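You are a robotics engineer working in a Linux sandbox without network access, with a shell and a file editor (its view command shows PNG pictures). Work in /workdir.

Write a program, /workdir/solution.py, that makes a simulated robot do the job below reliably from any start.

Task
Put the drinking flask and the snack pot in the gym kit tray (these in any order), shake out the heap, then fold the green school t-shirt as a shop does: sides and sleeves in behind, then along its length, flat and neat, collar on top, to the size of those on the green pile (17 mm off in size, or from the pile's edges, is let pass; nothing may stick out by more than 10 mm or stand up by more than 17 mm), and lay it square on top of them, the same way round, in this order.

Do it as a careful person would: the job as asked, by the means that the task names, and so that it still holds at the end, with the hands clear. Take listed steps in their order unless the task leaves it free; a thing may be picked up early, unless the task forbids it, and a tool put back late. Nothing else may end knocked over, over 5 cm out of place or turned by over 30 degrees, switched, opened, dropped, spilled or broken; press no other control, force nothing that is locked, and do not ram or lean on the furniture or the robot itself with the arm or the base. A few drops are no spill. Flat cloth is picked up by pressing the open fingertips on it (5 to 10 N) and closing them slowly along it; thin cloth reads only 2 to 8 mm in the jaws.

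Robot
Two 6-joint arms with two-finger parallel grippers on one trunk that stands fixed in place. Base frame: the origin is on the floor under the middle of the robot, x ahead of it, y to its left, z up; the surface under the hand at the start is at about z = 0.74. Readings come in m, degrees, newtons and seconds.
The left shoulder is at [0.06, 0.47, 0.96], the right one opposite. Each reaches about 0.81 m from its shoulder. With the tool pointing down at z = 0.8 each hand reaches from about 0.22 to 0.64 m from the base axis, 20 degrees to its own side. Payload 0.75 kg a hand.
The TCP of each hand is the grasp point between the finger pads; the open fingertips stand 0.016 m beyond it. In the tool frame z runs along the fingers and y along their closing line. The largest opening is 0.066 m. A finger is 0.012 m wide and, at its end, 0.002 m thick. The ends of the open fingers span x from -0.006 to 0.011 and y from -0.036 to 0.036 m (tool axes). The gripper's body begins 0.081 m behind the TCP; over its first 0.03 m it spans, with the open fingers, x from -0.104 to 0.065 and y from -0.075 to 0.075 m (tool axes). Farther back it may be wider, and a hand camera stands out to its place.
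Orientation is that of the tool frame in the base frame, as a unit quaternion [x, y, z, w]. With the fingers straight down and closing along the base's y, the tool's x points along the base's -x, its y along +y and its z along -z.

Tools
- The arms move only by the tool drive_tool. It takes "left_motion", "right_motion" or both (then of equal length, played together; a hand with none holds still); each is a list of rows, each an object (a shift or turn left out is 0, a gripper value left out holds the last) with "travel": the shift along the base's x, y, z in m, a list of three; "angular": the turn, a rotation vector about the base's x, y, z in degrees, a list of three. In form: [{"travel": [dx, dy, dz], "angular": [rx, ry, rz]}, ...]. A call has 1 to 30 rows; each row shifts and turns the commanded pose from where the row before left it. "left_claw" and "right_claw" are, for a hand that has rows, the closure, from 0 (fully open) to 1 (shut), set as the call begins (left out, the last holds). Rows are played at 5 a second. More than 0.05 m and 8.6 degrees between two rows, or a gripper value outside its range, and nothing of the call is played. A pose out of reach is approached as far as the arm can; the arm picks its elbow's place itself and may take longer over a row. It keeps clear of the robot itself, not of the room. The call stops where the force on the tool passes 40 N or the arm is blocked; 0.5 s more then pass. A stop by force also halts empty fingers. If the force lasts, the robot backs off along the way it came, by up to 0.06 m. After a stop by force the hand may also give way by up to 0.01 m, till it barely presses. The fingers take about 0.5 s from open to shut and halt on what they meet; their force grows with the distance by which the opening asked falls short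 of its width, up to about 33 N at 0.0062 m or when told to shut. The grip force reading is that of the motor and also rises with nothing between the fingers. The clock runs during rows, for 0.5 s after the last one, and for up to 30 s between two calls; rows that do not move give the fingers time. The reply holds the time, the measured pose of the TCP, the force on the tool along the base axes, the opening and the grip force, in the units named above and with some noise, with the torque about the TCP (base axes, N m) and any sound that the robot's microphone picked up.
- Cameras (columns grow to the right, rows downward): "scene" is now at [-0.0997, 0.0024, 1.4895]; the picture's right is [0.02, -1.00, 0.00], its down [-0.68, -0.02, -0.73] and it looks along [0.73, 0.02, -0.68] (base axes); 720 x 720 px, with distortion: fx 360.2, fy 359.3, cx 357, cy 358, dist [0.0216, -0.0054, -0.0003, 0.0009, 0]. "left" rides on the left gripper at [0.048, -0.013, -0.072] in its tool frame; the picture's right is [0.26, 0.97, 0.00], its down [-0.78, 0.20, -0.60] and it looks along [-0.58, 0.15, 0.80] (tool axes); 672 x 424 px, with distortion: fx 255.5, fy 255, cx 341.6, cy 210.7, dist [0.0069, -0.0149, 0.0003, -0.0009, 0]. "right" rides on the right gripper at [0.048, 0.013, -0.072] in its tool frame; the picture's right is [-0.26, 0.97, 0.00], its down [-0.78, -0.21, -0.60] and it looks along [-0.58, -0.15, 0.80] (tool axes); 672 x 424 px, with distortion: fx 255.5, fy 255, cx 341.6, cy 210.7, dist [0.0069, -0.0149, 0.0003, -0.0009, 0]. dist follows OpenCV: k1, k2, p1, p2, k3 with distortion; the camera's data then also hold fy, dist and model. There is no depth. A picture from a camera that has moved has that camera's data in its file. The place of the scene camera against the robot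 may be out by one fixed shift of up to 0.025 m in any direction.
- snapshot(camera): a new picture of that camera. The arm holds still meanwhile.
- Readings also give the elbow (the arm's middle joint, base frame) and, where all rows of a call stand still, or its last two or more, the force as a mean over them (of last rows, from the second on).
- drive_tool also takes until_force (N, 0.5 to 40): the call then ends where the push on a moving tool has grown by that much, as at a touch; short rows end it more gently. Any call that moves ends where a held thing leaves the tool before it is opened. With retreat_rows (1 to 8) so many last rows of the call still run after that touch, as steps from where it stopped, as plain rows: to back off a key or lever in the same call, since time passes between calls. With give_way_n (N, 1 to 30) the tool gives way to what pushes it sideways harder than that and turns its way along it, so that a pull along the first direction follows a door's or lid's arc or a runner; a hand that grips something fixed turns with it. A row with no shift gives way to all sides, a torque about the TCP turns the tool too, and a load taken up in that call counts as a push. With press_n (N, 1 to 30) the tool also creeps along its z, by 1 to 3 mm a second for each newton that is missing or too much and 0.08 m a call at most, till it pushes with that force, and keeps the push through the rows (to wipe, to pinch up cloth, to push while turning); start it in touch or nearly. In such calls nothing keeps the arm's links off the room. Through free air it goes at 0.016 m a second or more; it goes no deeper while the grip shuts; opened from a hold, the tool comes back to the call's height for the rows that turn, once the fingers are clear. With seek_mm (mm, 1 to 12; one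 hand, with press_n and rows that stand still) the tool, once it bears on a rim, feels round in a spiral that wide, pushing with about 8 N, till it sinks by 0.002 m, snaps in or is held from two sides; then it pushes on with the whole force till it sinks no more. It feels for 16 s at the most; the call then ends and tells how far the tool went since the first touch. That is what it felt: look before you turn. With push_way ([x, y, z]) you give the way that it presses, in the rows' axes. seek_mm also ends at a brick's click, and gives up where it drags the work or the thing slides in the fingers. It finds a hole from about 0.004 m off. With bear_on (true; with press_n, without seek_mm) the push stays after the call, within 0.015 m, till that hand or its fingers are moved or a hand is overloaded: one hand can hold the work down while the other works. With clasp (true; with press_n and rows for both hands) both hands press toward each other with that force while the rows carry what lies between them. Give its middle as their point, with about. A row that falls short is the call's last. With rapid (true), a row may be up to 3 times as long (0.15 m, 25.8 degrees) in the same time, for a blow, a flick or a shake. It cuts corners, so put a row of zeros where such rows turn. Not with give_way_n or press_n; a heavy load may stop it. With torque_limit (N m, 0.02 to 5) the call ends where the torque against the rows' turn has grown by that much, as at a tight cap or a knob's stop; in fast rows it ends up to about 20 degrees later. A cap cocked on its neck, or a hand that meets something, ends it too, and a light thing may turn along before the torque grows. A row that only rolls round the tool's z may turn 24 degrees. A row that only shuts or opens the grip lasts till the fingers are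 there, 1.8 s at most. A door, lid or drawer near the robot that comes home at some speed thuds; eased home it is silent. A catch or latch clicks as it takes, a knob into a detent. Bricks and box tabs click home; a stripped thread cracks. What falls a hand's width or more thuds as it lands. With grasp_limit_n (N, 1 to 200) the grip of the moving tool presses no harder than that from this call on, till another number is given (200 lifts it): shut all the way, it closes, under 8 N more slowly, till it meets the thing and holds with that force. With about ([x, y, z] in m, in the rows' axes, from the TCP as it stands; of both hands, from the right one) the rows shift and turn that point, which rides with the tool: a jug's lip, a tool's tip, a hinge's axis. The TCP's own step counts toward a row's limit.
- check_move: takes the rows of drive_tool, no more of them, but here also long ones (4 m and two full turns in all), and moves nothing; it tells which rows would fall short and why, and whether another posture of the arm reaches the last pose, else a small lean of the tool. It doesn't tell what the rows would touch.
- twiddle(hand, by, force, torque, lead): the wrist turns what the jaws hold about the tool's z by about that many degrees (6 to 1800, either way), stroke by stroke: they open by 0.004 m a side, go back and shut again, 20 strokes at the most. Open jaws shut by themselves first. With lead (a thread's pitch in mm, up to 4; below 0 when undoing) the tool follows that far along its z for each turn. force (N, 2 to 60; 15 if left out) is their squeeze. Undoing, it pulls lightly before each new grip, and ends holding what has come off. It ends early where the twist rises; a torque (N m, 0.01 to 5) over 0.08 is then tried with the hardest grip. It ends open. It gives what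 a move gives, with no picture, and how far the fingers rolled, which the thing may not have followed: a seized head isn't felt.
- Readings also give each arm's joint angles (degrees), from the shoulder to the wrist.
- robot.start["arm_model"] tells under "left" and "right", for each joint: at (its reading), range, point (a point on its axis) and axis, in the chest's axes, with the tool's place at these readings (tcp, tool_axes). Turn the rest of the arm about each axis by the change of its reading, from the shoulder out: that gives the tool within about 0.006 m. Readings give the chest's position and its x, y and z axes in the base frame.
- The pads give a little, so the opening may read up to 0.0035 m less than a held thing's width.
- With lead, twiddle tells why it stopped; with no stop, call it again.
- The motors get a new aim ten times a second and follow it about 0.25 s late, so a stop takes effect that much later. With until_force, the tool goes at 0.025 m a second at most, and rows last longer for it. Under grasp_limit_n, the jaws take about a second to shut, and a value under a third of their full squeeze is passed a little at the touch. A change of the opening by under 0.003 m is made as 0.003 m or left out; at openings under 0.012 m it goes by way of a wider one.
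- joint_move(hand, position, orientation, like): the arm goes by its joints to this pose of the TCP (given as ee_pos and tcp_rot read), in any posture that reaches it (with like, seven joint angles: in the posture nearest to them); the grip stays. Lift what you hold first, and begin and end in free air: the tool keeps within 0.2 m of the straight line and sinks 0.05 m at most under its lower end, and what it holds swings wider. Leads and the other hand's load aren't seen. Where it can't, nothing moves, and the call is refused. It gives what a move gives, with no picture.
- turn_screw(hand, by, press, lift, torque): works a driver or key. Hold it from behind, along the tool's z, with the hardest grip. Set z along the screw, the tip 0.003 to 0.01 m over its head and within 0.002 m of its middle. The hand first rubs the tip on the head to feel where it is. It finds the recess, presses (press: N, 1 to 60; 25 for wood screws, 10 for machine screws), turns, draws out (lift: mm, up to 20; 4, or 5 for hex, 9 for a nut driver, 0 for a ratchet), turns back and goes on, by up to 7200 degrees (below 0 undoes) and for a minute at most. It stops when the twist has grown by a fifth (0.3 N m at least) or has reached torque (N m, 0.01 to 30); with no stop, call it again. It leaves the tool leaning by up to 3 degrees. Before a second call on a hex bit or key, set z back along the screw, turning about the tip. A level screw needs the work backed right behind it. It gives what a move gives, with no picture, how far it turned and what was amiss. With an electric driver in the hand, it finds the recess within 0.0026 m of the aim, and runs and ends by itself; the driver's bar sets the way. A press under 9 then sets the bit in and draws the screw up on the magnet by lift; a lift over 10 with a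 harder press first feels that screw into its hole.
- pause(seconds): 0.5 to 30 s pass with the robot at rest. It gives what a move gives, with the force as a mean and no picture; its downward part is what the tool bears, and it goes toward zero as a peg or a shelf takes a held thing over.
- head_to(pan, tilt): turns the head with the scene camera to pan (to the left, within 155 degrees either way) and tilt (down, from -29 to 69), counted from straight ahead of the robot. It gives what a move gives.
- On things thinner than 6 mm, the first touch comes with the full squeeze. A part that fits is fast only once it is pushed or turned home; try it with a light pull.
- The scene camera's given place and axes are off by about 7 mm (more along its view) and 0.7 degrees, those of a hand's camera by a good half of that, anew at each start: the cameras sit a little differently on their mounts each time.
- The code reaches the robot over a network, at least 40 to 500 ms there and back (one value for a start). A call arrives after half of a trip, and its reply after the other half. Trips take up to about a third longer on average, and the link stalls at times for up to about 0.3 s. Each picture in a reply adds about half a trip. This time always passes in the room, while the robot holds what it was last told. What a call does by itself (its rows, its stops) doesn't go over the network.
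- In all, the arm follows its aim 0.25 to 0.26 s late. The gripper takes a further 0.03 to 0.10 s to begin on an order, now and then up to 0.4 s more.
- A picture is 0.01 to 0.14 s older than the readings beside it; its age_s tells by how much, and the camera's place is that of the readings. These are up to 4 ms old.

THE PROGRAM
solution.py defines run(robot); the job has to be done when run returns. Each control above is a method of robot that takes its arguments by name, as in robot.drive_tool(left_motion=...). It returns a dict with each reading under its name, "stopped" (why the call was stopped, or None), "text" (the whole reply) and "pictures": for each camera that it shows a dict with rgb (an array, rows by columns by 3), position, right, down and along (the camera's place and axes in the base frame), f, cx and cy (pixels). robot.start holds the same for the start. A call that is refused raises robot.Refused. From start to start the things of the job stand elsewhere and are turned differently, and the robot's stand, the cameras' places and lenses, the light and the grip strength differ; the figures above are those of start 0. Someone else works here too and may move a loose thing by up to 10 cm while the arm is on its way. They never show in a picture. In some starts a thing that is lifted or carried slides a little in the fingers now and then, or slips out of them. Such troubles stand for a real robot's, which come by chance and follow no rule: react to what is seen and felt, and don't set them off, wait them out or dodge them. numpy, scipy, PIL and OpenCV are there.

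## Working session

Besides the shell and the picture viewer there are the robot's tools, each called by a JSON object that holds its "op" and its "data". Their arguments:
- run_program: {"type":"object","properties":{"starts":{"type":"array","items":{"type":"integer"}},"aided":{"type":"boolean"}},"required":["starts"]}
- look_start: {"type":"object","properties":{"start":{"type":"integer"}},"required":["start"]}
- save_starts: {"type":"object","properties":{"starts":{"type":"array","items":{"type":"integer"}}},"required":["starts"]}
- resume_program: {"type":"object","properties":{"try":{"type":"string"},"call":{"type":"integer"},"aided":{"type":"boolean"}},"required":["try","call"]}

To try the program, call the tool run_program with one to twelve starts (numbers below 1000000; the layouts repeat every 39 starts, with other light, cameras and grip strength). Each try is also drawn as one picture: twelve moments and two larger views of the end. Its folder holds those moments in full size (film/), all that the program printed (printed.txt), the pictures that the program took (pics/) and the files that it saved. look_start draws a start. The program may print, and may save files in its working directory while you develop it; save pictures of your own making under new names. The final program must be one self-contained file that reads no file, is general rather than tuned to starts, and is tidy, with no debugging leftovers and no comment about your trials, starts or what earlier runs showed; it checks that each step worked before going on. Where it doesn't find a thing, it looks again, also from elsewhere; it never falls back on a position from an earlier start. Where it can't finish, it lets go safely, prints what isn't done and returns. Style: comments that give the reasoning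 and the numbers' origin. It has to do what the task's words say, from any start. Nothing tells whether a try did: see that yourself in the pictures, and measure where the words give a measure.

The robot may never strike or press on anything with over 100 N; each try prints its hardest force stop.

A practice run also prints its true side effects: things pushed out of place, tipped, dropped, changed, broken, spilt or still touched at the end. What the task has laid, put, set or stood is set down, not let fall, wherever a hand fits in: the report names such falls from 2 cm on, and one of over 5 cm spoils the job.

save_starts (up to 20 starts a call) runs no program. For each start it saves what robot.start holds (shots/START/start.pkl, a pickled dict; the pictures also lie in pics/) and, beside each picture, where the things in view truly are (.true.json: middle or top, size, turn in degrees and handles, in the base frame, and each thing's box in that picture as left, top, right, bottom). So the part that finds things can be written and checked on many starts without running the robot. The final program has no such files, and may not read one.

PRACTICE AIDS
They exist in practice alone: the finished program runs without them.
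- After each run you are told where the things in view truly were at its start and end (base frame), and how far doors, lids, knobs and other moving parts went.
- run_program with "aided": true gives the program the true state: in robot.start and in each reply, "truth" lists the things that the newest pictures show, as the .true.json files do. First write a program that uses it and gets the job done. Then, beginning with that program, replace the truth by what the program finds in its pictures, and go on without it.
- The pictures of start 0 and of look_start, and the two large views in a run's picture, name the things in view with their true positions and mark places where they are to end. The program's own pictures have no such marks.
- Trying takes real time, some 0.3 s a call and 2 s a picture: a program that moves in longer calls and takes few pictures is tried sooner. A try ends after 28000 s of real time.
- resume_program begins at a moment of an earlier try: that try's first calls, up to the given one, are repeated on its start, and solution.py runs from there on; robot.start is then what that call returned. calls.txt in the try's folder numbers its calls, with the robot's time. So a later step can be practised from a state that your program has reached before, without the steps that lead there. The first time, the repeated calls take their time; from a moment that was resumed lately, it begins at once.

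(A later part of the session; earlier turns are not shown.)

```bash
cd /workdir/dev; cat camera.py things.py bench.py
```

```text
# ----------------------------------------------------------------------------------------------
# The cameras
# ----------------------------------------------------------------------------------------------
class View:
    """A picture with its camera. `fix` corrects the camera's place (m) and its aim (rad)."""

    def __init__(self, picture, fix=(0.0,) * 6):
        self.picture = picture
        self.rgb = picture["rgb"]
        self.place = np.array(picture["position"], float) + fix[:3]
        given = Rotation.from_matrix(np.array([picture[key] for key in ("right", "down", "along")]).T)
        self.axes = (Rotation.from_rotvec(fix[3:]) * given).as_matrix()
        self.focal = np.array([picture["f"], picture.get("fy", picture["f"])])
        self.centre = np.array([picture["cx"], picture["cy"]])
        self.dist = np.array(picture.get("dist", np.zeros(5)), float)

    def pixel(self, points):
        local = (np.asarray(points, float) - self.place) @ self.axes
        depth = np.maximum(local[..., 2], 1e-3)
        x, y = local[..., 0] / depth, local[..., 1] / depth
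        k1, k2, p1, p2, k3 = self.dist
        square = np.minimum(x * x + y * y, 3.0)     # the lens model holds inside the picture only
        radial = 1 + square * (k1 + square * (k2 + square * k3))
        return np.stack([x * radial + 2 * p1 * x * y + p2 * (square + 2 * x * x),
                         y * radial + 2 * p2 * x * y + p1 * (square + 2 * y * y)], -1) * self.focal + self.centre

    def ray(self, pixels):
        flat = ((np.asarray(pixels, float) - self.centre) / self.focal).reshape(-1, 1, 2)
        flat = cv2.undistortPoints(flat, np.eye(3), self.dist).reshape(-1, 2)
        return (np.c_[flat, np.ones(len(flat))] @ self.axes.T).reshape(*np.shape(pixels)[:-1], 3)

    def on_plane(self, pixels, height):
        """x and y of what these pixels show, if it is so high above the table."""
        rays = self.ray(pixels)
        return self.place[:2] + rays[..., :2] * (TABLE + height - self.place[2]) / rays[..., 2:]

    def sample(self, image, points):
        pixels = self.pixel(points).astype(np.float32)
        return cv2.remap(image, pixels[..., 0], pixels[..., 1], cv2.INTER_LINEAR)


def finger_fit(view, tip, turn, opening, side, shifts):
    """How well one open finger, a dark wedge against the table, fits at each shift in the picture."""
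    def darkness(along, beyond):
        along, beyond = np.broadcast_arrays(np.atleast_1d(along), beyond)
        points = tip + turn.apply(np.c_[np.full(along.size, FINGER_EDGE), side * (opening / 2 + beyond), along])
        spots = view.pixel(points)[None] + shifts[:, None]
        return ndimage.map_coordinates(dark, [spots[..., 1], spots[..., 0]], order=1).mean(1)

    grey = cv2.cvtColor(view.rgb, cv2.COLOR_RGB2GRAY).astype(np.float32)
    column, row = np.round(view.pixel(tip)).astype(int)
    bright = np.percentile(grey[max(row - 30, 0):row + 30, max(column - 40, 0):column + 40], 70)
    dark = np.clip((0.85 - grey / bright) / 0.65, 0, 1)
    back = np.linspace(0.002, 0.022, 6)
    beside = darkness(-back[:4], -0.006) + darkness(-back[:3], 0.010 + 0.6 * back[:3])
    return darkness(-back, 0.001 + 0.2 * back) - beside / 3 - darkness(0.005, np.array([-0.002, 0.001, 0.004])) / 2


FINGER_EDGE = 0.006     # tool x of the finger's edge that faces the head: half its width


def square(reach, step):
    steps = np.arange(-reach, reach + step / 2, step)
    return np.stack(np.meshgrid(steps, steps), -1).reshape(-1, 2)


def see_fingertips(shots):
    """For each shot (hand, view, tip, turn, opening) that shows both fingers: the hand, the point
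    between their ends and its pixel. All are off by about the same shift, that of the camera."""
    shifts = square(30, 1.0)                        # 25 mm, 7 mm and 0.7 degrees, with room to spare
    fits = [ndimage.maximum_filter(finger_fit(*shot[1:], side, shifts).reshape(61, 61), 5)
            for shot in shots for side in (1, -1)]
    shifts = shifts[np.argmax(ndimage.gaussian_filter(sum(fits), 1))] + square(5, 0.25)
    found = []
    for hand, view, tip, turn, opening in shots:
        fits = np.array([finger_fit(view, tip, turn, opening, side, shifts) for side in (1, -1)])
        if fits.max(1).min() > 0.35:
            point = tip + turn.apply((FINGER_EDGE, 0, 0))
            found.append((hand, point, view.pixel(point) + shifts[fits.argmax(1)].mean(0)))
    return found


def fit_camera(picture, sightings):
    """The correction of the head camera, and of each arm's readings, that puts the fingertips where
    they were seen. Also gives by how many pixels each sighting is missed."""
    hands, points, pixels = (np.array(part) for part in zip(*sightings))
    likely = np.array([0.016] * 3 + [math.radians(0.7)] * 3 + [0.004] * 4)

    def misses(fix):
        offsets = np.where((hands == "left")[:, None], [*fix[6:8], 0], [*fix[8:], 0])
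        return View(picture, fix[:6]).pixel(points + offsets) - pixels

    fix = optimize.least_squares(lambda fix: np.r_[misses(fix).ravel(), fix / likely * 0.7], np.zeros(10),
                                 x_scale=likely, loss="soft_l1", f_scale=1.5).x
    return fix[:6], {"left": np.r_[fix[6:8], 0], "right": np.r_[fix[8:], 0]}, np.linalg.norm(misses(fix), axis=1)


# ----------------------------------------------------------------------------------------------
# Finding the solid things
# ----------------------------------------------------------------------------------------------
TABLE_X, TABLE_Y = (0.215, 0.90), (-0.45, 0.52)      # the part of the table top that the head sees
BOARD = 0.006                                           # the board that all but the heap stand on
POT_LONG, POT_WIDE, POT_TALL = 0.064, 0.050, 0.033
FLASK_WIDE, FLASK_TALL, FLASK_BLUE = 0.043, 0.103, 0.068   # blue up to its white cap
TRAY_LONG, TRAY_WIDE, TRAY_TALL, TRAY_FLOOR = 0.150, 0.130, 0.030, 0.004
PILE_LONG, PILE_WIDE, PILE_TALL = 0.214, 0.176, 0.042


def ramp(values, low, high):
    return np.clip((values - low) / (high - low), 0, 1)


def colours(view, balance):
    """Hue (degrees), saturation and brightness, after the table's grey has been made neutral."""
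    rgb = cv2.GaussianBlur(view.rgb.astype(np.float32), (0, 0), 0.6) * np.float32(balance.mean() / balance)
    return np.moveaxis(cv2.cvtColor(rgb + 3, cv2.COLOR_RGB2HSV), -1, 0)


def table_grey(view):
    """The median colour of the pale, bare table."""
    x, y = np.meshgrid(np.linspace(0.25, 0.85, 40), np.linspace(-0.12, 0.48, 40))
    rgb = view.sample(view.rgb, np.stack([x, y, np.full_like(x, TABLE)], -1)).reshape(-1, 3).astype(float)
    bare = rgb.min(1) > np.maximum(0.7 * rgb.max(1), 50)
    return np.median(rgb[bare] if bare.any() else rgb, axis=0)


def likeness(view, balance, hues, least_saturation, least_chroma):
    """From 0 to 1, how well each pixel fits this colour."""
    hue, saturation, brightness = colours(view, balance)
    hue = hue - 10 * ramp(brightness, 220, 255)     # overexposed, the warm colours turn yellower
    off = np.abs(wrap(hue - sum(hues) / 2)) - (hues[1] - hues[0]) / 2
    return (ramp(-off, -4, 4) * ramp(saturation, least_saturation - 0.08, least_saturation + 0.08)
            * ramp(saturation * brightness, least_chroma * 0.8, least_chroma * 1.2)).astype(np.float32)


# Hues, least saturation and least chroma, each about halfway between the thing and the board.
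BLUE, ORANGE, YELLOW = ((198, 250), 0.42, 15), ((-5, 25), 0.25, 66), ((28, 70), 0.25, 70)
GREEN = ((105, 180), 0.25, 3)


def box(long, wide, low, high, radius=0.0):
    return np.array([[*(np.sign(way(angle)) * (long / 2 - radius, wide / 2 - radius) + way(angle) * radius), z]
                     for angle in range(15, 360, 30) for z in (low, high)])


def placed(shape, pose):
    """The points of a shape at the pose (x, y, yaw in degrees), standing on the board."""
    return Rotation.from_euler("z", pose[2], degrees=True).apply(shape) + at(pose, BOARD)


ROUND = np.array([way(angle) * FLASK_WIDE / 2 for angle in range(0, 360, 20)])
SHAPES = {
    "pot": (ORANGE, box(POT_LONG, POT_WIDE, POT_TALL - 0.006, POT_TALL)),
    "flask": (BLUE, np.array([[*rim, z] for rim in ROUND for z in (0, FLASK_BLUE)])),
    "lying flask": (BLUE, np.array([[x, rim[0], rim[1] + FLASK_WIDE / 2] for rim in ROUND
                                    for x in (-FLASK_BLUE / 2, FLASK_BLUE / 2)])),
    "tray": (YELLOW, box(TRAY_LONG, TRAY_WIDE, 0, TRAY_TALL, 0.015)),
    "pile": (GREEN, np.array([[x, y * side, z] for side in (1, -1) for z in (0.012, PILE_TALL - 0.002)
                              for x, y in ((0.102, 0.05), (0.085, 0.088), (-0.092, 0.084), (-0.105, 0.04))])),
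}


def outline_fit(view, like, shape, pose, margin):
    """The colour's step across the shape's outline, `margin` pixels to either side, from 0 to 1."""
    hull = cv2.convexHull(view.pixel(placed(shape, pose)).astype(np.float32))[:, 0].astype(float)
    edges = np.roll(hull, -1, 0) - hull
    lengths = np.linalg.norm(edges, axis=1) + 1e-9
    normals = np.c_[edges[:, 1], -edges[:, 0]] / lengths[:, None]
    spots = hull[:, None] + edges[:, None] * ((np.arange(16) + 0.5) / 16)[:, None]
    offsets = np.array([-1, -0.5, 0.5, 1])
    points = spots + normals[:, None] * offsets[:, None, None, None] * margin
    seen = ndimage.map_coordinates(like, [points[..., 1], points[..., 0]], order=1).mean(2)
    return -np.sign(offsets) @ seen @ lengths / lengths.sum() / 2


def locate(view, balance, name, near, within):
    """The best pose (x, y, yaw) of the named thing around `near`, and how well it fits."""
    colour, shape = SHAPES[name]
    like = likeness(view, balance, *colour)
    cell = 0.004
    x, y = np.meshgrid(np.arange(*TABLE_X, cell), np.arange(*TABLE_Y, cell), indexing="ij")
    plan = view.sample(like, np.stack([x, y, np.full_like(x, TABLE + BOARD + shape[:, 2].mean())], -1))
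    # Patches of the thing's size that are full of its colour, with little of it around.
    size = max(int(np.ptp(shape[:, 1]) / cell), 3)
    fill = ndimage.uniform_filter(plan, size) - 0.5 * ndimage.uniform_filter(plan, 2 * size)
    fill[np.hypot(x - near[0], y - near[1]) > within] = -1
    peaks = np.argwhere(fill == ndimage.maximum_filter(fill, size // 2))
    spots = [(x[i, j], y[i, j]) for i, j in sorted(peaks, key=lambda peak: -fill[tuple(peak)])[:3]]
    per_metre = view.focal[0] / np.linalg.norm(at(spots[0], 0) - view.place)
    yaws = (0,) if name == "flask" else range(-75, 91, 15)
    poses = [np.array([spot[0] + ahead, spot[1], yaw])
             for spot in spots for yaw in yaws for ahead in (-0.012, 0, 0.012)]
    for margin in (0.012, 0.004):
        def misfit(pose):
            return -outline_fit(view, like, shape, pose, margin * per_metre)
        fits = [optimize.minimize(misfit, pose, method="Nelder-Mead", options={
            "initial_simplex": np.vstack([pose, pose + np.diag([margin / 2, margin / 2, 4])]),
            "xatol": 0.05, "fatol": 3e-4, "maxfev": 120}) for pose in sorted(poses, key=misfit)[:4]]
        poses = [fit.x for fit in fits]
    best = min(fits, key=lambda fit: fit.fun)
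    return np.array([*best.x[:2], wrap(best.x[2], 180)]), -best.fun


# ----------------------------------------------------------------------------------------------
# The robot at its table
# ----------------------------------------------------------------------------------------------
PARK = {"left": at((0.33, 0.40), 0.22), "right": at((0.33, -0.42), 0.22)}   # hides nothing from the head
BOARD_SIDE = ((0.52, -0.28), 0.28)      # where the right hand can work: middle and radius
FOUND = 0.35                            # least outline fit; things in full view reach 0.5 to 0.9


class Bench(Arms):
    """The arms together with the head camera, which is calibrated on their own fingertips."""

    def __init__(self, robot):
        super().__init__(robot)
        self.fix, self.balance, self.hand_balance = np.zeros(6), np.ones(3), np.ones(3)

    def look(self):
        return View(self.picture("scene"), self.fix)

    def lag(self, hand):
        """How far the soft arm rests from its command."""
        return self.tip(hand) - self.aim[hand][0]

    def go(self, paths, **options):
        """A move that has to arrive."""
        stop = self.move(paths, **options)
        if stop:
            raise Trouble(f"a move was stopped: {stop}")

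    def park(self, hands=HANDS):
        """Straight up off whatever is below, then aside."""
        self.go({hand: [(at(self.aim[hand][0], max(self.aim[hand][0][2] - TABLE, 0.14)), None),
                        (PARK[hand], tool())] for hand in hands}, claw=0)

    def calibrate(self):
        """The head camera's data are out by up to 5 cm on the table. The fingertips, held just over
        its bare parts, near and far, tie the picture to the arms."""
        self.reply = self.robot.head_to(pan=0, tilt=45)
        stations = [{"left": (0.29, 0.37), "right": (0.28, -0.10)}, {"left": (0.56, 0.38), "right": (0.47, -0.12)}]
        facing = tool(0, -15)       # leant towards the head, the fingers are seen at full length
        shots = []
        for aside in (0, 0.02, -0.02):
            for station in stations:
                self.go({hand: [(at(self.aim[hand][0], max(self.aim[hand][0][2] - TABLE, 0.15)), None),
                                (at(np.add(xy, (-abs(aside), aside)), 0.15), facing),
                                (at(np.add(xy, (-abs(aside), aside)), 0.02), None)]
                         for hand, xy in station.items()}, claw=0)
                picture = self.picture("scene")
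                shots += [(hand, View(picture), self.tip(hand), self.turn(hand), self.opening(hand)) for hand in HANDS]
            sightings = see_fingertips(shots)
            if len(sightings) >= 4:
                fix, offset, misses = fit_camera(picture, sightings)
                if np.sum(misses < 2) >= 4:
                    self.fix, self.offset, self.balance = fix, offset, table_grey(View(picture, fix))
                    self.hand_balance = table_grey(View(self.picture("right")))
                    for hand in HANDS:
                        self.aim[hand] = (self.aim[hand][0] + offset[hand], self.aim[hand][1])
                    return
        raise Trouble("the head camera does not find the fingertips")

    def find(self, name, view=None, near=BOARD_SIDE, least=FOUND):
        """The pose of a solid thing. If it isn't seen, the arms make way and it is looked for again."""
        for attempt in range(3):
            pose, fit = locate(view or self.look(), self.balance, name, *near)
            if fit > least:
                return pose
            self.go({hand: [(self.aim[hand][0] + UP * 0.06, None), (PARK[hand] + UP * 0.08 * attempt, None)]
                     for hand in HANDS})
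            view, near = None, BOARD_SIDE
        raise Trouble(f"the {name} is not to be seen")

    def see_from_hand(self, hand, colour, around):
        """Where the open or holding hand's own camera sees the middle of this colour, near the point
        `around` and on its level; None if it doesn't. The gap between the fingers, found in the same
        picture, takes out the error of the camera's mount."""
        view, turn = View(self.picture(hand), np.r_[self.offset[hand], 0, 0, 0]), self.turn(hand)
        if self.opening(hand) > 0.06:
            across = np.linspace(-0.044, 0.044, 177)
            line = self.tip(hand) + turn.apply(np.c_[0 * across - FINGER_EDGE, across, 0 * across - 0.012])
            rise = ndimage.gaussian_filter1d(np.log(view.sample(view.rgb, line[None])[0].max(1) + 20.0), 2, order=1)
            view.place -= turn.apply((0, (across[np.argmax(rise[:45])] + across[132 + np.argmin(rise[132:])]) / 2, 0))
        ground = np.asarray(around) + np.c_[square(0.06, 0.002), np.zeros(61 * 61)]
        weights = view.sample(likeness(view, self.hand_balance, *colour), ground[None])[0]
        return weights @ ground / weights.sum() if weights.sum() > 60 else None
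```

```bash
cd /workdir/dev; cat stow.py cloth.py
```

```text
# ----------------------------------------------------------------------------------------------
# The flask and the pot go in the tray
# ----------------------------------------------------------------------------------------------
# For each thing: its width in the jaws, the height of the grip, the height of its colour's top, and
# its place in the tray (ahead, left). So staggered, the two leave room for the open fingers and
# neither hides the other from the head. The flask is held above its middle, where it hangs upright
# even if it turns between the pads.
STOWED = {"pot": (POT_WIDE, 0.024, POT_TALL, (-0.024, -0.008)),
          "flask": (FLASK_WIDE, 0.071, FLASK_BLUE, (0.036, 0.024))}
STOW_LEAN = 22          # lifts the far side of the gripper's body over the flask
OVER_ALL = 0.15         # fingertips this high clear the flask and hide nothing below from the head
CARRY = 0.045           # clears the tray's wall, and is less than a harmful fall
RISING_LAG = 0.017      # a rising arm comes to rest about this much below its command
GLIMPSED = 0.15         # least outline fit of a thing that is tipped or half hidden


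def turned(offset, yaw):
    return offset[0] * way(yaw) + offset[1] * way(yaw + 90)


def in_tray(pose, tray):
    ahead, left = turned(pose[:2] - tray[:2], -tray[2])
    return abs(ahead) < TRAY_LONG / 2 and abs(left) < TRAY_WIDE / 2


def stow(bench, hand="right"):
    """Ends only when both are seen in the tray, with the hand away."""
    for attempt in range(8):
        bench.park()
        view = bench.look()
        tray = bench.find("tray", view)
        poses = {name: bench.find(name, view, least=GLIMPSED) for name in STOWED}
        left_out = [name for name in STOWED if not in_tray(poses[name], tray)]
        if not left_out:
            return
        for name in left_out:
            taken = take(bench, hand, name, poses[name])
            if taken:
                set_down(bench, hand, name, *taken)
            back = bench.tip(hand) - bench.turn(hand).apply(UP) * 0.08
            bench.go({hand: [(back, None), (at(back, OVER_ALL + RISING_LAG), None)]}, claw=None if taken else 0)
            if not taken:
                break
    raise Trouble("the flask and the pot are not both in the tray")


def take(bench, hand, name, pose):
    """Grips the thing and returns its pose and the tray's, or None. Both are looked for once more
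    from above the thing, as someone may have moved them."""
    width, grip_height, top, _ = STOWED[name]
    for attempt in range(4):
        yaw = outwards(hand, pose) if name == "flask" else pose[2]
        turn = within_reach(hand, at(pose, 0.06), tool(yaw, STOW_LEAN))
        if turn is None:
            raise Trouble(f"the {name} is out of reach")
        along, across = turn.apply(UP), turn.apply((0, 1, 0))
        tip = at(pose, BOARD + grip_height) + along * TCP_TO_TIP
        above = tip + along * (TABLE + OVER_ALL - tip[2]) / along[2]
        bench.go({hand: [(above, turn)]}, claw=0)
        view = bench.look()
        before, pose, tray = pose, bench.find(name, view, least=GLIMPSED), bench.find("tray", view)
        if (np.linalg.norm(pose[:2] - before[:2]) < 0.012 and np.allclose(bench.aim[hand][0], above)
                and (name == "flask" or abs(wrap(pose[2] - yaw, 180)) < 10)):
            break
    else:
        return None
    tip[:2] += pose[:2] - before[:2]
    # The fingers pass the thing by 8 mm a side, so the hand's camera lines them up from just above it.
    close = tip + along * (TABLE + BOARD + top + 0.018 - tip[2]) / along[2]
    if bench.move({hand: [(close - bench.lag(hand) * (1, 1, 0), None)]}, speed=0.15):
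        return None
    seen = bench.see_from_hand(hand, SHAPES[name][0], at(pose, BOARD + top - (0.02 if name == "flask" else 0)))
    if seen is None:
        return None
    log('   hand sees',np.round((seen-at(pose,0))[:2]*1000,1),'lateral',round((seen - tip) @ across*1000,1))
    tip += across * ((seen - tip) @ across)
    aside = across * ((tip - bench.tip(hand)) @ across)
    stop = bench.move({hand: [(bench.aim[hand][0] + aside, None), (tip - bench.lag(hand) * (1, 1, 0), None)]}, speed=0.08)
    off = bench.tip(hand) - tip
    if stop or off[2] > 0.012 or abs(off @ across) > 0.008:       # a finger has landed on it
        return None
    bench.go({hand: [(None, None)]}, claw=1)
    return (pose, tray) if abs(bench.opening(hand) - width) < 0.007 else None


def set_down(bench, hand, name, pose, tray):
    """Carries the held thing low over the wall and stands it in its place."""
    width, _, top, place = STOWED[name]
    gripped, turn = bench.tip(hand), bench.aim[hand][1]
    if bench.move({hand: [(gripped + UP * (CARRY + RISING_LAG), None)]}, speed=0.12):
        return
    high = gripped[2] + CARRY - bench.lag(hand)[2]
    for attempt in range(3):
        if name == "pot":
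            turn = Rotation.from_euler("z", tray[2] - yaw_of(turn), degrees=True) * turn
        spot = tray[:2] + turned(place, tray[2]) + gripped[:2] - pose[:2]
        if bench.move({hand: [(np.r_[bench.aim[hand][0][:2], high], None), (np.r_[spot, high], turn)]}, speed=0.12):
            return
        # The hand hides much of the tray now, so only a clear sight of it elsewhere counts.
        seen, fit = locate(bench.look(), bench.balance, "tray", tray, 0.13)
        if fit < FOUND or np.linalg.norm(seen[:2] - tray[:2]) < 0.012:
            break
        tray = seen
    if name == "pot":                   # slid along the fingers, it would come down on the wall
        expected = at(pose, BOARD + top) + bench.tip(hand) - gripped
        seen = bench.see_from_hand(hand, ORANGE, expected)
        log('   held', seen is not None and np.round((seen-expected)*1000,1))
        if seen is not None and np.linalg.norm(seen - expected) > 0.015:
            spot -= (seen - expected)[:2]
    floor = np.r_[spot, gripped[2] + TRAY_FLOOR - 0.003] - bench.lag(hand) * (1, 1, 0)
    for attempt in range(3):
        # The arm lags as it sinks, so it is sent on by what is missing, till the floor stops it.
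        if bench.move({hand: [(np.r_[floor[:2], bench.aim[hand][0][2]], None), (floor, None)]}, speed=0.08):
            return
        missing = bench.tip(hand)[2] - gripped[2] - TRAY_FLOOR
        if missing < 0.005:
            break
        floor = floor - UP * min(missing, 0.006)
    bench.go({hand: [(None, None)]}, claw=1 - (width + 0.013) / 0.066)


# ----------------------------------------------------------------------------------------------
# Seeing the shirt
# ----------------------------------------------------------------------------------------------
CELL = 0.002
PLAN = np.stack(np.meshgrid(np.arange(0.19, 0.93, CELL), np.arange(-0.46, 0.52, CELL), indexing="ij"), -1)


def from_plan(cells):
    return PLAN[0, 0] + np.asarray(cells, float) * CELL


def to_plan(points):
    return (np.asarray(points, float) - PLAN[0, 0]) / CELL


def resampled(ring, step):
    """Evenly spaced points round a closed outline."""
    ring = np.vstack([ring, ring[:1]])
    run = np.r_[0, np.cumsum(np.linalg.norm(np.diff(ring, axis=0), axis=1))]
    return np.stack([np.interp(np.arange(0, run[-1], step), run, part) for part in ring.T], -1)


# The flat shirt, measured in the head's picture: (up from the hem, to the left of the middle line).
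# Hem corner, armpit, the sleeve's two corners, shoulder and the neck's point.
HALF = np.array([(0, 0.154), (0.24, 0.158), (0.232, 0.198), (0.322, 0.255), (0.376, 0.147), (0.42, 0.051)])
EDGE = resampled(np.vstack([HALF, (0.40, 0), HALF[::-1] * (1, -1)]), 0.004)
# The corners that it is handled by, each with a point 3 cm in along the corner's bisector.
CORNERS = {(name, side): np.array([tip, tip + 0.03 * way(inwards)]) * (1, side) for side in (1, -1)
           for name, tip, inwards in (("hem", HALF[0], -45), ("sleeve", HALF[3], -105))}


class Cloth:
    """The shirt as the head sees it, drawn from straight above as if it were `height` thick."""

    def __init__(self, view, balance, pile, height=0.005):
        ground = np.dstack([PLAN, np.full(PLAN.shape[:2], TABLE + height)])
        green = likeness(view, balance, *GREEN)
        if pile is not None:
            hull = cv2.convexHull(view.pixel(placed(box(PILE_LONG + 0.02, PILE_WIDE + 0.02, 0, PILE_TALL), pile))
                                  .astype(np.int32))
            cv2.fillConvexPoly(green, hull, 0)
        self.green = view.sample(green, ground)
        self.rgb = view.sample(view.rgb, ground)
        parts, count = ndimage.label(ndimage.binary_closing(self.green > 0.5, iterations=2))
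        sizes = np.bincount(parts.ravel(), minlength=2)[1:]
        self.mask = ndimage.binary_fill_holes(parts == 1 + np.argmax(sizes))
        self.area = self.mask.sum() * CELL ** 2
        if self.area < 0.008:
            raise Trouble("the shirt is not to be seen")
        self.points = PLAN[self.mask]
        self.outside = (ndimage.distance_transform_edt(~self.mask) - ndimage.distance_transform_edt(self.mask)) * CELL
        self.middle = self.points.mean(0)
        yellow = view.sample(likeness(view, balance, (40, 80), 0.3, 45), ground)
        self.sun = PLAN[(yellow > 0.5) & self.mask]
        outline = max(cv2.findContours(self.mask.astype(np.uint8), cv2.RETR_EXTERNAL, cv2.CHAIN_APPROX_NONE)[0], key=len)
        self.outline = resampled(ndimage.gaussian_filter1d(from_plan(outline[:, 0, ::-1]), 1.5, axis=0, mode="wrap"), CELL)

    def inwards(self, point, radius=0.04):
        """From a point of the outline into the cloth."""
        return unit(self.points[np.linalg.norm(self.points - point, axis=1) < radius].mean(0) - point)

    def corners(self, radius=0.04):
        """The outline's points where the cloth fills under 140 degrees of a circle round them."""
        disc = cv2.getStructuringElement(cv2.MORPH_ELLIPSE, (2 * round(radius / CELL) + 1,) * 2).astype(np.float32)
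        filled = cv2.filter2D(self.mask.astype(np.float32), -1, disc / disc.sum())
        angles = 360 * ndimage.map_coordinates(filled, to_plan(self.outline).T, order=1)
        sharpest = (angles == ndimage.minimum_filter1d(angles, 31, mode="wrap")) & (angles < 140)
        return self.outline[sharpest], angles[sharpest]

    def grip_at(self, corner, inset=0.018):
        """Where to pinch this corner, and the bearing that the fingers close across."""
        inwards = self.inwards(corner)
        return corner + inwards * inset, bearing(inwards)

    def corner_near(self, tip, inner):
        """The outline's corner that is expected at `tip`, pointing away from `inner`; or None."""
        near = self.outline[np.linalg.norm(self.outline - tip, axis=1) < 0.05]
        return near[np.argmax(near @ (tip - inner))] if len(near) else None

    def pose_beyond(self, left, right):
        """Laid down from two grips, the shirt lies doubled along the line between them. The pair of
        points on its edge that best explains the far outline tells which part lies where. Returns
        the pose of the part that reaches farthest, and the mean misfit."""
        span, across = np.linalg.norm(left - right), unit(left - right)
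        bins = np.arange(0.07, span - 0.04, 0.01)

        def far_edge(points, start, line):
            edge = np.zeros(len(bins) + 1)
            np.maximum.at(edge, np.digitize((points - start) @ line, bins), np.abs(beside(points, start, line)))
            return edge[1:-1]

        def misfit(pair):
            line = unit(pair[0] - pair[1])
            gaps = far_edge(EDGE, pair.mean(0) - line * span / 2, line) - seen
            # The crease may have rolled by some 2 cm either way.
            return np.minimum(np.abs(gaps - np.clip(np.median(gaps), -0.02, 0.03)), 0.03).mean()

        seen = far_edge(self.points, right, across)
        grips = np.array([point + unit((0.22, 0) - point) * 0.018 for point in EDGE[::2]])
        pairs = [np.array([first, second]) for first in grips[grips[:, 1] >= 0] for second in grips
                 if -0.025 < np.linalg.norm(first - second) - min(span, 0.48) < 0.05]
        pair = min(pairs, key=misfit)
        error, depths = misfit(pair), beside(EDGE, pair[1], unit(pair[0] - pair[1]))
        if depths.max() < -depths.min():
            pair = pair * (1, -1)
        yaw = bearing(across) - bearing(pair[0] - pair[1])
        pose = np.r_[(left + right) / 2 - turned(pair.mean(0), yaw), yaw]
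        return self.fit(pose, EDGE[beside(on_shirt(pose, EDGE), right, across) > 0.06]), error

    def gaps(self, points):
        """How far these points lie outside the cloth."""
        return ndimage.map_coordinates(self.outside, to_plan(points).T, order=1, mode="nearest")

    def fit(self, pose, edge=EDGE):
        """The pose near this one that lays these points of the flat shirt's edge on the outline."""
        for scale in (0.02, 0.005):
            pose = pose + optimize.least_squares(lambda step: self.gaps(on_shirt(pose + step, edge)), np.zeros(3),
                                                 loss="cauchy", f_scale=scale, x_scale=(0.01, 0.01, 3)).x
        return pose

    def nearest(self, point):
        return self.outline[np.argmin(np.linalg.norm(self.outline - point, axis=1))]


def beside(points, start, line):
    """How far the points lie to the right of this line."""
    return (points - start) @ (line[1], -line[0])


def on_shirt(pose, points):
    """Where points of the flat shirt lie; its pose is the middle of the hem and the collar's bearing."""
    return pose[:2] + np.asarray(points) @ np.array([way(pose[2]), way(pose[2] + 90)])
```

```bash
cd /workdir/dev; cat handle.py debug.py e10.py
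```

```text
# ----------------------------------------------------------------------------------------------
# Handling cloth
# ----------------------------------------------------------------------------------------------
NEAR_EDGE = 0.25        # nearer than this, an upright gripper would meet the robot's own platform
HOLDS = 0.0012          # empty jaws read 0, a good pinch of this shirt 2 to 6 mm
PRESS = {"press_n": 7, "push_way": [0, 0, -1]}


def pinch_turn(hand, xy, yaw, least_lean=0):
    """The tool's turn for a pinch: both fingertips level, closing as nearly across `yaw` as the
    reach allows. None if it is out of reach."""
    out = outwards(hand, xy)
    options = [(abs(wrap(out + aside - yaw, 180)) + 0.2 * abs(aside) + lean + 2 * max(lean - 30, 0), out + aside, lean)
               for aside in range(-90, 91, 6) for lean in range(least_lean, 51, 2)]
    for _, yaw, lean in sorted(options):
        if xy[0] > NEAR_EDGE + 0.002 * lean * way(yaw)[0]:
            turn = tool(yaw, lean)
            if all(reachable(hand, at(xy, height), turn) for height in (-0.01, 0.02)):
                return turn
    return None


def pinch(bench, grips, opening=0.042, floor=0.0, least_lean=0, pressed=False):
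    """Presses the open fingertips on the cloth and shuts them. grips: {hand: (xy, yaw)}.
    Returns the hands that hold cloth."""
    turns = {hand: pinch_turn(hand, *grip, least_lean) for hand, grip in grips.items()}
    if None in turns.values():
        raise Trouble("the cloth is out of reach")
    spots = {hand: at(grip[0], floor) for hand, grip in grips.items()}
    bench.go({hand: [(at(bench.aim[hand][0], max(bench.aim[hand][0][2] - TABLE, 0.09)), None),
                     (spots[hand] + UP * 0.1, turns[hand]), (spots[hand] + UP * 0.03, None)] for hand in grips},
             claw=1 - opening / 0.066)
    # The tips touch at a reading up to 7 mm off the table's height, so the last bit goes by feel.
    bench.move({hand: [(spots[hand] + UP * 0.008 - bench.lag(hand), None)] for hand in grips}, speed=0.06)
    still = {hand: [(None, None)] for hand in grips}
    bench.move(still, rows=[5], **PRESS)
    bench.move(still, claw=1, **(PRESS if pressed else {}))
    for hand in grips:      # the command has crept on to some 8 mm under the tips
        bench.aim[hand] = (np.r_[bench.aim[hand][0][:2], bench.tip(hand)[2] - 0.008], bench.aim[hand][1])
    return holding(bench, grips)


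def holding(bench, hands=HANDS):
    return [hand for hand in hands if HOLDS < bench.opening(hand) < 0.025]


def aloft(hand, xy, height):
    """A way point whose tool leans outwards the more the higher and farther it is, which keeps the
    wrist bent by some 35 degrees and the elbow well short of straight."""
    lean = 115 * height + 120 * max(np.linalg.norm(xy - SHOULDER[hand][:2]) - 0.52, 0)
    return at(xy, height), tool(outwards(hand, xy), lean)


def shake(bench, hands, times=2):
    return bench.move({hand: [(bench.aim[hand][0] - UP * 0.1, None), (None, None),
                              (bench.aim[hand][0], None), (None, None)] * times for hand in hands},
                      speed=0.7, rapid=True)


def let_go(bench, hands, opening=0.03):
    for attempt in range(4):            # a gripper that starts late misses its order
        hands = [hand for hand in hands if bench.opening(hand) < opening - 0.008]
        if hands:
            bench.move({hand: [(None, None)] for hand in hands}, claw=1 - opening / 0.066 - 0.01 * attempt)


def draw_out(bench, hand="left"):
    """Lifts the shirt by one point, shakes it and draws it across the table. What trails is the
    point farthest from the grip, so a corner of the hem or the end of a sleeve."""
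    start, end = np.array([0.45, -0.04]), np.array([0.32, 0.42])

    def over(share, height):
        return aloft(hand, start + (end - start) * share, height)

    return (bench.move({hand: [(bench.aim[hand][0] + UP * 0.08, None), over(0.25, 0.56)]})
            or shake(bench, [hand])
            or bench.move({hand: [over(0, 0.54), over(0.08, 0.42), over(0.55, 0.17), over(1, 0.025)]}))


def abreast(ys, *stations):
    """Paths that keep each hand at its y. A station is (x, height), or one such for each hand."""
    return {hand: [aloft(hand, np.array([x, ys[hand]]), height)
                   for x, height in (station[hand] if isinstance(station, dict) else station for station in stations)]
            for hand in HANDS}


def hang(bench, ys, station):
    """Lifts the shirt by two points and shakes it out."""
    paths = abreast(ys, station)
    return (bench.move({hand: [(bench.aim[hand][0] + UP * 0.08, None)] + paths[hand] for hand in HANDS})
            or shake(bench, HANDS))


def lay_by_ends(bench):
    """Held by two points half a metre apart, the shirt is shaken, flung forward and drawn in."""
    wide = np.linalg.norm(bench.tip("left") - bench.tip("right")) + 0.01
    ys = {"right": -0.11, "left": wide - 0.11}
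    paths = abreast(ys, (0.58, 0.40), (0.55, 0.30), (0.48, 0.17), (0.38, 0.08), (NEAR_EDGE + 0.01, 0.02))
    paths["left"][-1][0][1] -= 0.02         # slack, or it would spring away when one hand lets go
    return hang(bench, ys, (0.42, 0.46)) or bench.move(paths, speed=0.7, rows=[2, 2, 2, 3, 4], rapid=True)

# ---- development only
import os, time, pickle, sys
START=int(os.getcwd().split('start')[-1].split('_')[0]) if 'start' in os.path.basename(os.getcwd()) else 0
_T0=time.time(); _LOG=open('log.txt','a') if 'runs' in os.getcwd() else sys.stdout
TRUTH=[None]; PICS=[]
def log(*a):
    print(*a,file=_LOG,flush=True)
def truth(name='green school t-shirt'):
    t=[x for x in (TRUTH[0] or []) if x['name']==name]
    return t[0] if t else None
_move=Arms.move; _pic=Arms.picture; _NCALL=[0]
def _lmove(s,paths,*a,**k):
    stop=_move(s,paths,*a,**k); r=s.reply
    o='[%4.0f|%5.1f] %s'%(time.time()-_T0,r['clock'],(sys._getframe(2) if sys._getframe(1).f_code.co_name=='go' else sys._getframe(1)).f_code.co_name[:12].ljust(12))
    for h in paths:
        z=s.turn(h).apply(UP)
        o+=' %s %s e=%s l=%.0f F=%s w=%.1f'%(h[0].upper(),np.round(s.tip(h),3),np.round((s.tip(h)-s.aim[h][0])*1000).astype(int),np.degrees(np.arccos(min(-z[2],1))),np.round(r[h+'_contact_force']).astype(int),r[h+'_width']*1000)
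    ex=[l for l in r['text'].split('\n') if not l.startswith(('left_','right_','clock','chest','head','left joints allow','right joints allow','stops so far'))]
    log(o,*ex); _state(s)
    return stop
def _lpic(s,camera):
    r=s.robot.snapshot(camera=camera); TRUTH[0]=r.get('truth') or TRUTH[0]; t=truth()
    f=sorted(x for x in os.listdir('pics') if x.endswith(camera+'.png'))
    f=f[-1] if f else '?'
    log('  pic',f,*((t['own_corners'],t.get('neck'),'open',t['lies_open'],'top',t['top_z']) if t and camera=='scene' else ()))
    PICS.append(dict(file=f,reply={k:v for k,v in s.reply.items() if k not in('pictures','truth')},truth=TRUTH[0],aim={h:(s.aim[h][0],s.aim[h][1].as_quat()) for h in HANDS},wish={h:s.wish[h].as_quat() for h in HANDS}))
    pickle.dump(PICS,open('pics.pkl','wb')); _state(s)
    return r['pictures'][camera]
Arms.move=_lmove; Arms.picture=_lpic

_locate=locate
def locate(view,balance,name,near,within):
    p,q=_locate(view,balance,name,near,within)
    N={'pot':'snack pot','flask':'drinking flask','tray':'gym kit tray','pile':'folded green t-shirt'}
    t=truth(N.get(name))
    log('  locate',name,np.round(p,3),'q=%.2f'%q,*(('err',np.round((p[:2]-t['centre'][:2])*1000)) if t else ()))
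    return p,q
def guarded(f):
    def run(robot):
        try: f(robot)
        except Exception as e:
            import traceback; log(traceback.format_exc()); print('ERR',repr(e)[:100])
    return run
def resumed(robot,run_dir):
    """dev: a Bench in the state of an earlier run at this moment"""
    d='/workdir/runs/'+run_dir; now=robot.start['clock']; log('resume at',now,sorted(robot.start)[:4])
    b=Bench(robot)
    b.fix,b.offset,b.balance,b.hand_balance=pickle.load(open(d+'/cal.pkl','rb'))[:4]
    pickle.dump((b.fix,b.offset,b.balance,b.hand_balance),open('cal.pkl','wb'))
    if os.path.exists(d+'/states.pkl'): S=pickle.load(open(d+'/states.pkl','rb'))
    else: S=[dict(p,clock=p['reply']['clock']) for p in pickle.load(open(d+'/pics.pkl','rb'))]
    p=[p for p in S if p['clock']<=now+0.05][-1]
    for h in HANDS:
        b.aim[h]=(p['aim'][h][0],Rotation.from_quat(p['aim'][h][1])); b.wish[h]=Rotation.from_quat(p['wish'][h]) if 'wish' in p else b.aim[h][1]
    STATES.append(p)
    return b
STATES=[]
def _state(s):
    STATES.append(dict(clock=s.reply['clock'],aim={h:(s.aim[h][0],s.aim[h][1].as_quat()) for h in HANDS},wish={h:s.wish[h].as_quat() for h in HANDS}))
    pickle.dump(STATES,open('states.pkl','wb'))

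PACKET_WIDE, PACKET_LONG = 0.182, 0.220
def other(hand): return "left" if hand=="right" else "right"
def xy(b,h): return b.tip(h)[:2]

def print_faces_robot(bench):
    view=bench.look()
    left, right = bench.tip("left"), bench.tip("right")
    share, drop = np.meshgrid(np.linspace(0, 1, 70), np.linspace(0.12, 0.40, 70))
    sheet = right + (left - right) * share[..., None] - UP * drop[..., None]
    yellow = view.sample(likeness(view, bench.balance, (35, 85), 0.3, 20), sheet) > 0.5
    log('sun cells', yellow.sum())
    return yellow.sum() > 25

def tip_grip(cloth,corner):
    sharp=np.sum(np.linalg.norm(cloth.points-corner,axis=1)<0.03)*CELL**2/(np.pi*0.03**2)<0.36
    p,yaw=cloth.grip_at(corner,0.016 if sharp else 0.011); return p,yaw+90

def must(b,cloth,corners,neat=False,**k):
    for attempt in range(3):
        grips={h:(tip_grip(cloth,p) if neat and attempt==0 else cloth.grip_at(p,0.018+0.005*attempt)) for h,p in corners.items()}
        got=pinch(b,grips,opening=0.036 if neat and attempt==0 else 0.042,pressed=attempt>0,**k)
        corners={h:p for h,p in corners.items() if h not in got}
        if not corners: return
        log('MISSED',list(corners))
    raise Trouble('missed')

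def clear(b,hands=HANDS,claw=0.4):
    b.go({h:[(None,None)] for h in hands},claw=claw)
    b.go({h:[(b.aim[h][0]+UP*0.07,None),(at((0.36,0.36*SIDE[h]+0.0),0.17),tool(outwards(h,(0.36,0.36*SIDE[h]))))] for h in hands})

def unfold(b,pile):
    def see(h=0.005): return Cloth(b.look(),b.balance,pile,h)
    c=see(0.012)
    C,A=c.corners(0.03); C=np.array([p for p in C if c.inwards(p)[0]>-0.6 and pinch_turn('left',*c.grip_at(p))])
    if not len(C): C=c.outline[[np.argmax(c.outline[:,1])]]
    tip=C[np.argmax(np.linalg.norm(C-c.middle,axis=1))]
    for k in range(2):
        log('ONE',np.round(tip,3))
        must(b,c,{'left':tip}); draw_out(b)
        c=see(); here=xy(b,'left')
        tip=c.outline[np.argmax(np.linalg.norm(c.outline-here,axis=1))]; L=np.linalg.norm(tip-here); log('strip',round(L,3))
        if L>0.39 and holding(b,['left']): break
        if k==1: raise Trouble('strip')
        let_go(b,['left'])
    must(b,c,{'right':tip})
    for k in range(4):
        stop=lay_by_ends(b); log('ENDS',stop)
        if stop or len(holding(b))<2: raise Trouble('lost')
        c=see(); found,misfit=c.corners_beyond(xy(b,'left'),xy(b,'right')); log('found',round(misfit,4),{k:np.round(v,3).tolist() for k,v in found.items()})
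        for name in ('hem','sleeve'):
            pair=sorted((p for key,p in found.items() if key[0]==name),key=lambda p:-p[1])
            new={h:p for h,p in zip(HANDS,pair) if np.linalg.norm(p-xy(b,h))>0.08}
            if len(pair)==2 and new: break
        else:
            name=None; p=c.outline[np.argmax(c.outline[:,0])]; new={min(HANDS,key=lambda h:np.linalg.norm(p-xy(b,h))):p}
        log('NEXT',name,new)
        let_go(b,list(new)); must(b,c,new,neat=name=='hem')
        if name=='hem': break
    mid=pile[1]+turned((0.17,0.092),pile[2])[1]+0.228
    for k in range(3):
        wide=np.linalg.norm(xy(b,'left')-xy(b,'right'))+0.004; log('hem span',wide)
        ys={h:mid+SIDE[h]*wide/2 for h in HANDS}
        stop=hang(b,ys,(0.45,0.54))
        if stop or len(holding(b))<2: raise Trouble('lost')
        if print_faces_robot(b): break
        log('SWAP')
        spots={'left':np.array([0.27+wide,0.0]),'right':np.array([0.27,0.0])}
        b.go({h:[aloft(h,spots[h]+(0.02,0.26 if h=='left' else 0.21),0.25),aloft(h,spots[h]+(0,0.08),0.08),aloft(h,spots[h],0.015)] for h in HANDS})
        held={h:xy(b,h) for h in HANDS}
        let_go(b,HANDS)
        b.go({h:[(b.aim[h][0]+UP*0.07,None),aloft(h,np.array([0.38,0.25*SIDE[h]]),0.14)] for h in HANDS})
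        c=see()
        must(b,c,{'right':c.corner_near(held['left'],held['left']+(-1,1)),'left':c.corner_near(held['right'],held['right']+(1,1))},neat=True)
    lay_by_hem(b,ys)
    c=see(); clear(b)

def lay_by_hem(b,ys):
    b.go(abreast(ys,(0.68,0.48)))
    b.go(abreast(ys,(0.63,0.38),(0.46,0.17),(0.34,0.065),(0.268,0.012)),speed=0.4,rapid=True,rows=[2,4,3,3])

def fold_side(b,cloth,pose,side):
    own='left' if side>0 else 'right'
    cuff=cloth.outline[np.argmin(np.linalg.norm(cloth.outline-on_shirt(pose,(0.29,0.235*side)),axis=1))]
    corners={own:cuff,other(own):cloth.corner_near(*on_shirt(pose,CORNERS['hem',side]))}
    log('SIDE',side,corners)
    must(b,cloth,corners,neat=True); b.picture(own)
    out=side*way(pose[2]+90); paths={}
    for h in HANDS:
        start=xy(b,h); d=(start-pose[:2])@out-PACKET_WIDE/2; run=2*d-0.012
        paths[h]=[(at(start-out*run*s,k*d+up),None) for s,k,up in ((.12,.45,.02),(.5,.75,.02),(.85,.4,.012),(1,0,.012))]
    b.go(paths,speed=0.15); b.look(); b.picture(own)
    clear(b)

def extent(cloth,yaw):
    uv=cloth.points@np.array([way(yaw),way(yaw+90)]).T
    return np.percentile(uv,0.3,axis=0),np.percentile(uv,99.7,axis=0),uv

def fold_length(b,cloth,yaw):
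    lo,hi,uv=extent(cloth,yaw); A=np.array([way(yaw),way(yaw+90)])
    band=uv[uv[:,0]<lo[0]+0.06]; vl,vh=np.percentile(band[:,1],(1,99)); u0=np.percentile(band[:,0],6)-0.003
    log('STRIP',np.round(lo,3),np.round(hi,3),'hem',round(u0,3),round(vl,3),round(vh,3))
    spots={'left':np.array([u0+0.018,vh-0.018])@A,'right':np.array([u0+0.018,vl+0.018])@A}
    for h in HANDS: spots[h][0]=max(spots[h][0],0.272)
    got=pinch(b,{h:(spots[h],outwards(h,spots[h])) for h in HANDS},opening=0.036,least_lean=24)
    if len(got)<2: raise Trouble('missed hem')
    crease=hi[0]-PACKET_LONG; paths={}
    for h in HANDS:
        start=xy(b,h); d=crease-start@A[0]; run=2*d-0.015
        paths[h]=[(at(start+A[0]*run*s,k*d+up),None) for s,k,up in ((.14,.45,.02),(.5,.8,.02),(.85,.45,.02),(1,0,.022))]
    b.go(paths,speed=0.18); b.look()
    clear(b)

def carry(b,cloth,yaw,pile):
    lo,hi,uv=extent(cloth,yaw); A=np.array([way(yaw),way(yaw+90)]); h='right'
    band=uv[uv[:,0]<lo[0]+0.06]; v=np.percentile(band[:,1],(1,99)).mean()
    log('PACKET',np.round(lo,3),np.round(hi,3),np.round(hi-lo,3))
    spot=np.array([lo[0]+0.012,v])@A; turn=tool(yaw+90,15,yaw)
    b.go({h:[(at(spot,0.1),turn),(at(spot,0.04),None)]},claw=1-0.054/0.066); b.picture(h)
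    b.move({h:[(at(spot,0.018)-b.lag(h),None)]},speed=0.06)
    b.move({h:[(None,None)]},rows=[5],**PRESS); b.picture(h)
    b.move({h:[(None,None)]},claw=1); b.picture(h); b.look()
    if not holding(b,[h]): raise Trouble('missed crease')
    b.aim[h]=(np.r_[b.aim[h][0][:2],b.tip(h)[2]-0.008],b.aim[h][1])
    b.go({h:[(at(spot+A[0]*0.03,0.08),None),(at(spot+A[0]*0.12,0.22),tool(yaw+90)),(at(spot+A[0]*0.1,0.32),None)]},speed=0.15); b.look()
    def P(a,up): return at(pile[:2]+way(pile[2])*a,0.048+up)
    b.go({h:[((b.aim[h][0]+P(0.125,0.27))/2,tool(0)),(P(0.125,0.27),tool(pile[2]-90))]}); b.look()
    b.go({h:[(P(0.12,0.2),None),(P(0.09,0.16),None),(P(0.02,0.09),None)]},speed=0.12); b.look()
    b.go({h:[(P(-0.04,0.04),None),(P(-0.085,0.014),tool(pile[2]-90,15,pile[2]))]},speed=0.1); b.look()
    b.go({h:[(None,None)]},claw=0.25); b.picture(h)
    b.go({h:[(b.aim[h][0]+(-0.02,0,0.08),None),(at((0.3,-0.05),0.25),tool())]}); b.go({h:[(PARK[h]+(0,-0.15,0.05),None)]}); b.look()

def folds(b,pile):
    def see(h=0.005): return Cloth(b.look(),b.balance,pile,h)
    c=see(); pose,gaps=c.flat_pose(); log('FLAT',np.round(pose,3),'bad',np.mean(np.abs(gaps)>0.012).round(2),np.abs(gaps).max().round(3))
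    if np.mean(np.abs(gaps)>0.02)>0.3: raise Trouble('not flat')
    fold_side(b,c,pose,-1); c=see()
    fold_side(b,c,pose,1); c=see()
    fold_length(b,c,pose[2]); c=see(0.012)
    carry(b,c,pose[2],pile)

@guarded
def run(robot):
    b=Bench(robot)
    b.calibrate(); log('fix',np.round(b.fix*1000,1),{h:np.round(b.offset[h]*1000,1) for h in HANDS})
    pickle.dump((b.fix,b.offset,b.balance,b.hand_balance),open('cal.pkl','wb'))
    try: stow(b)
    except Trouble as e: log('STOW FAILED',e); print('stow failed'); b.park()
    pile=b.find('pile',None,((.38,-.31),.13)); log('PILE',pile); pickle.dump(pile,open('pile.pkl','wb'))
    unfold(b,pile); folds(b,pile)
```

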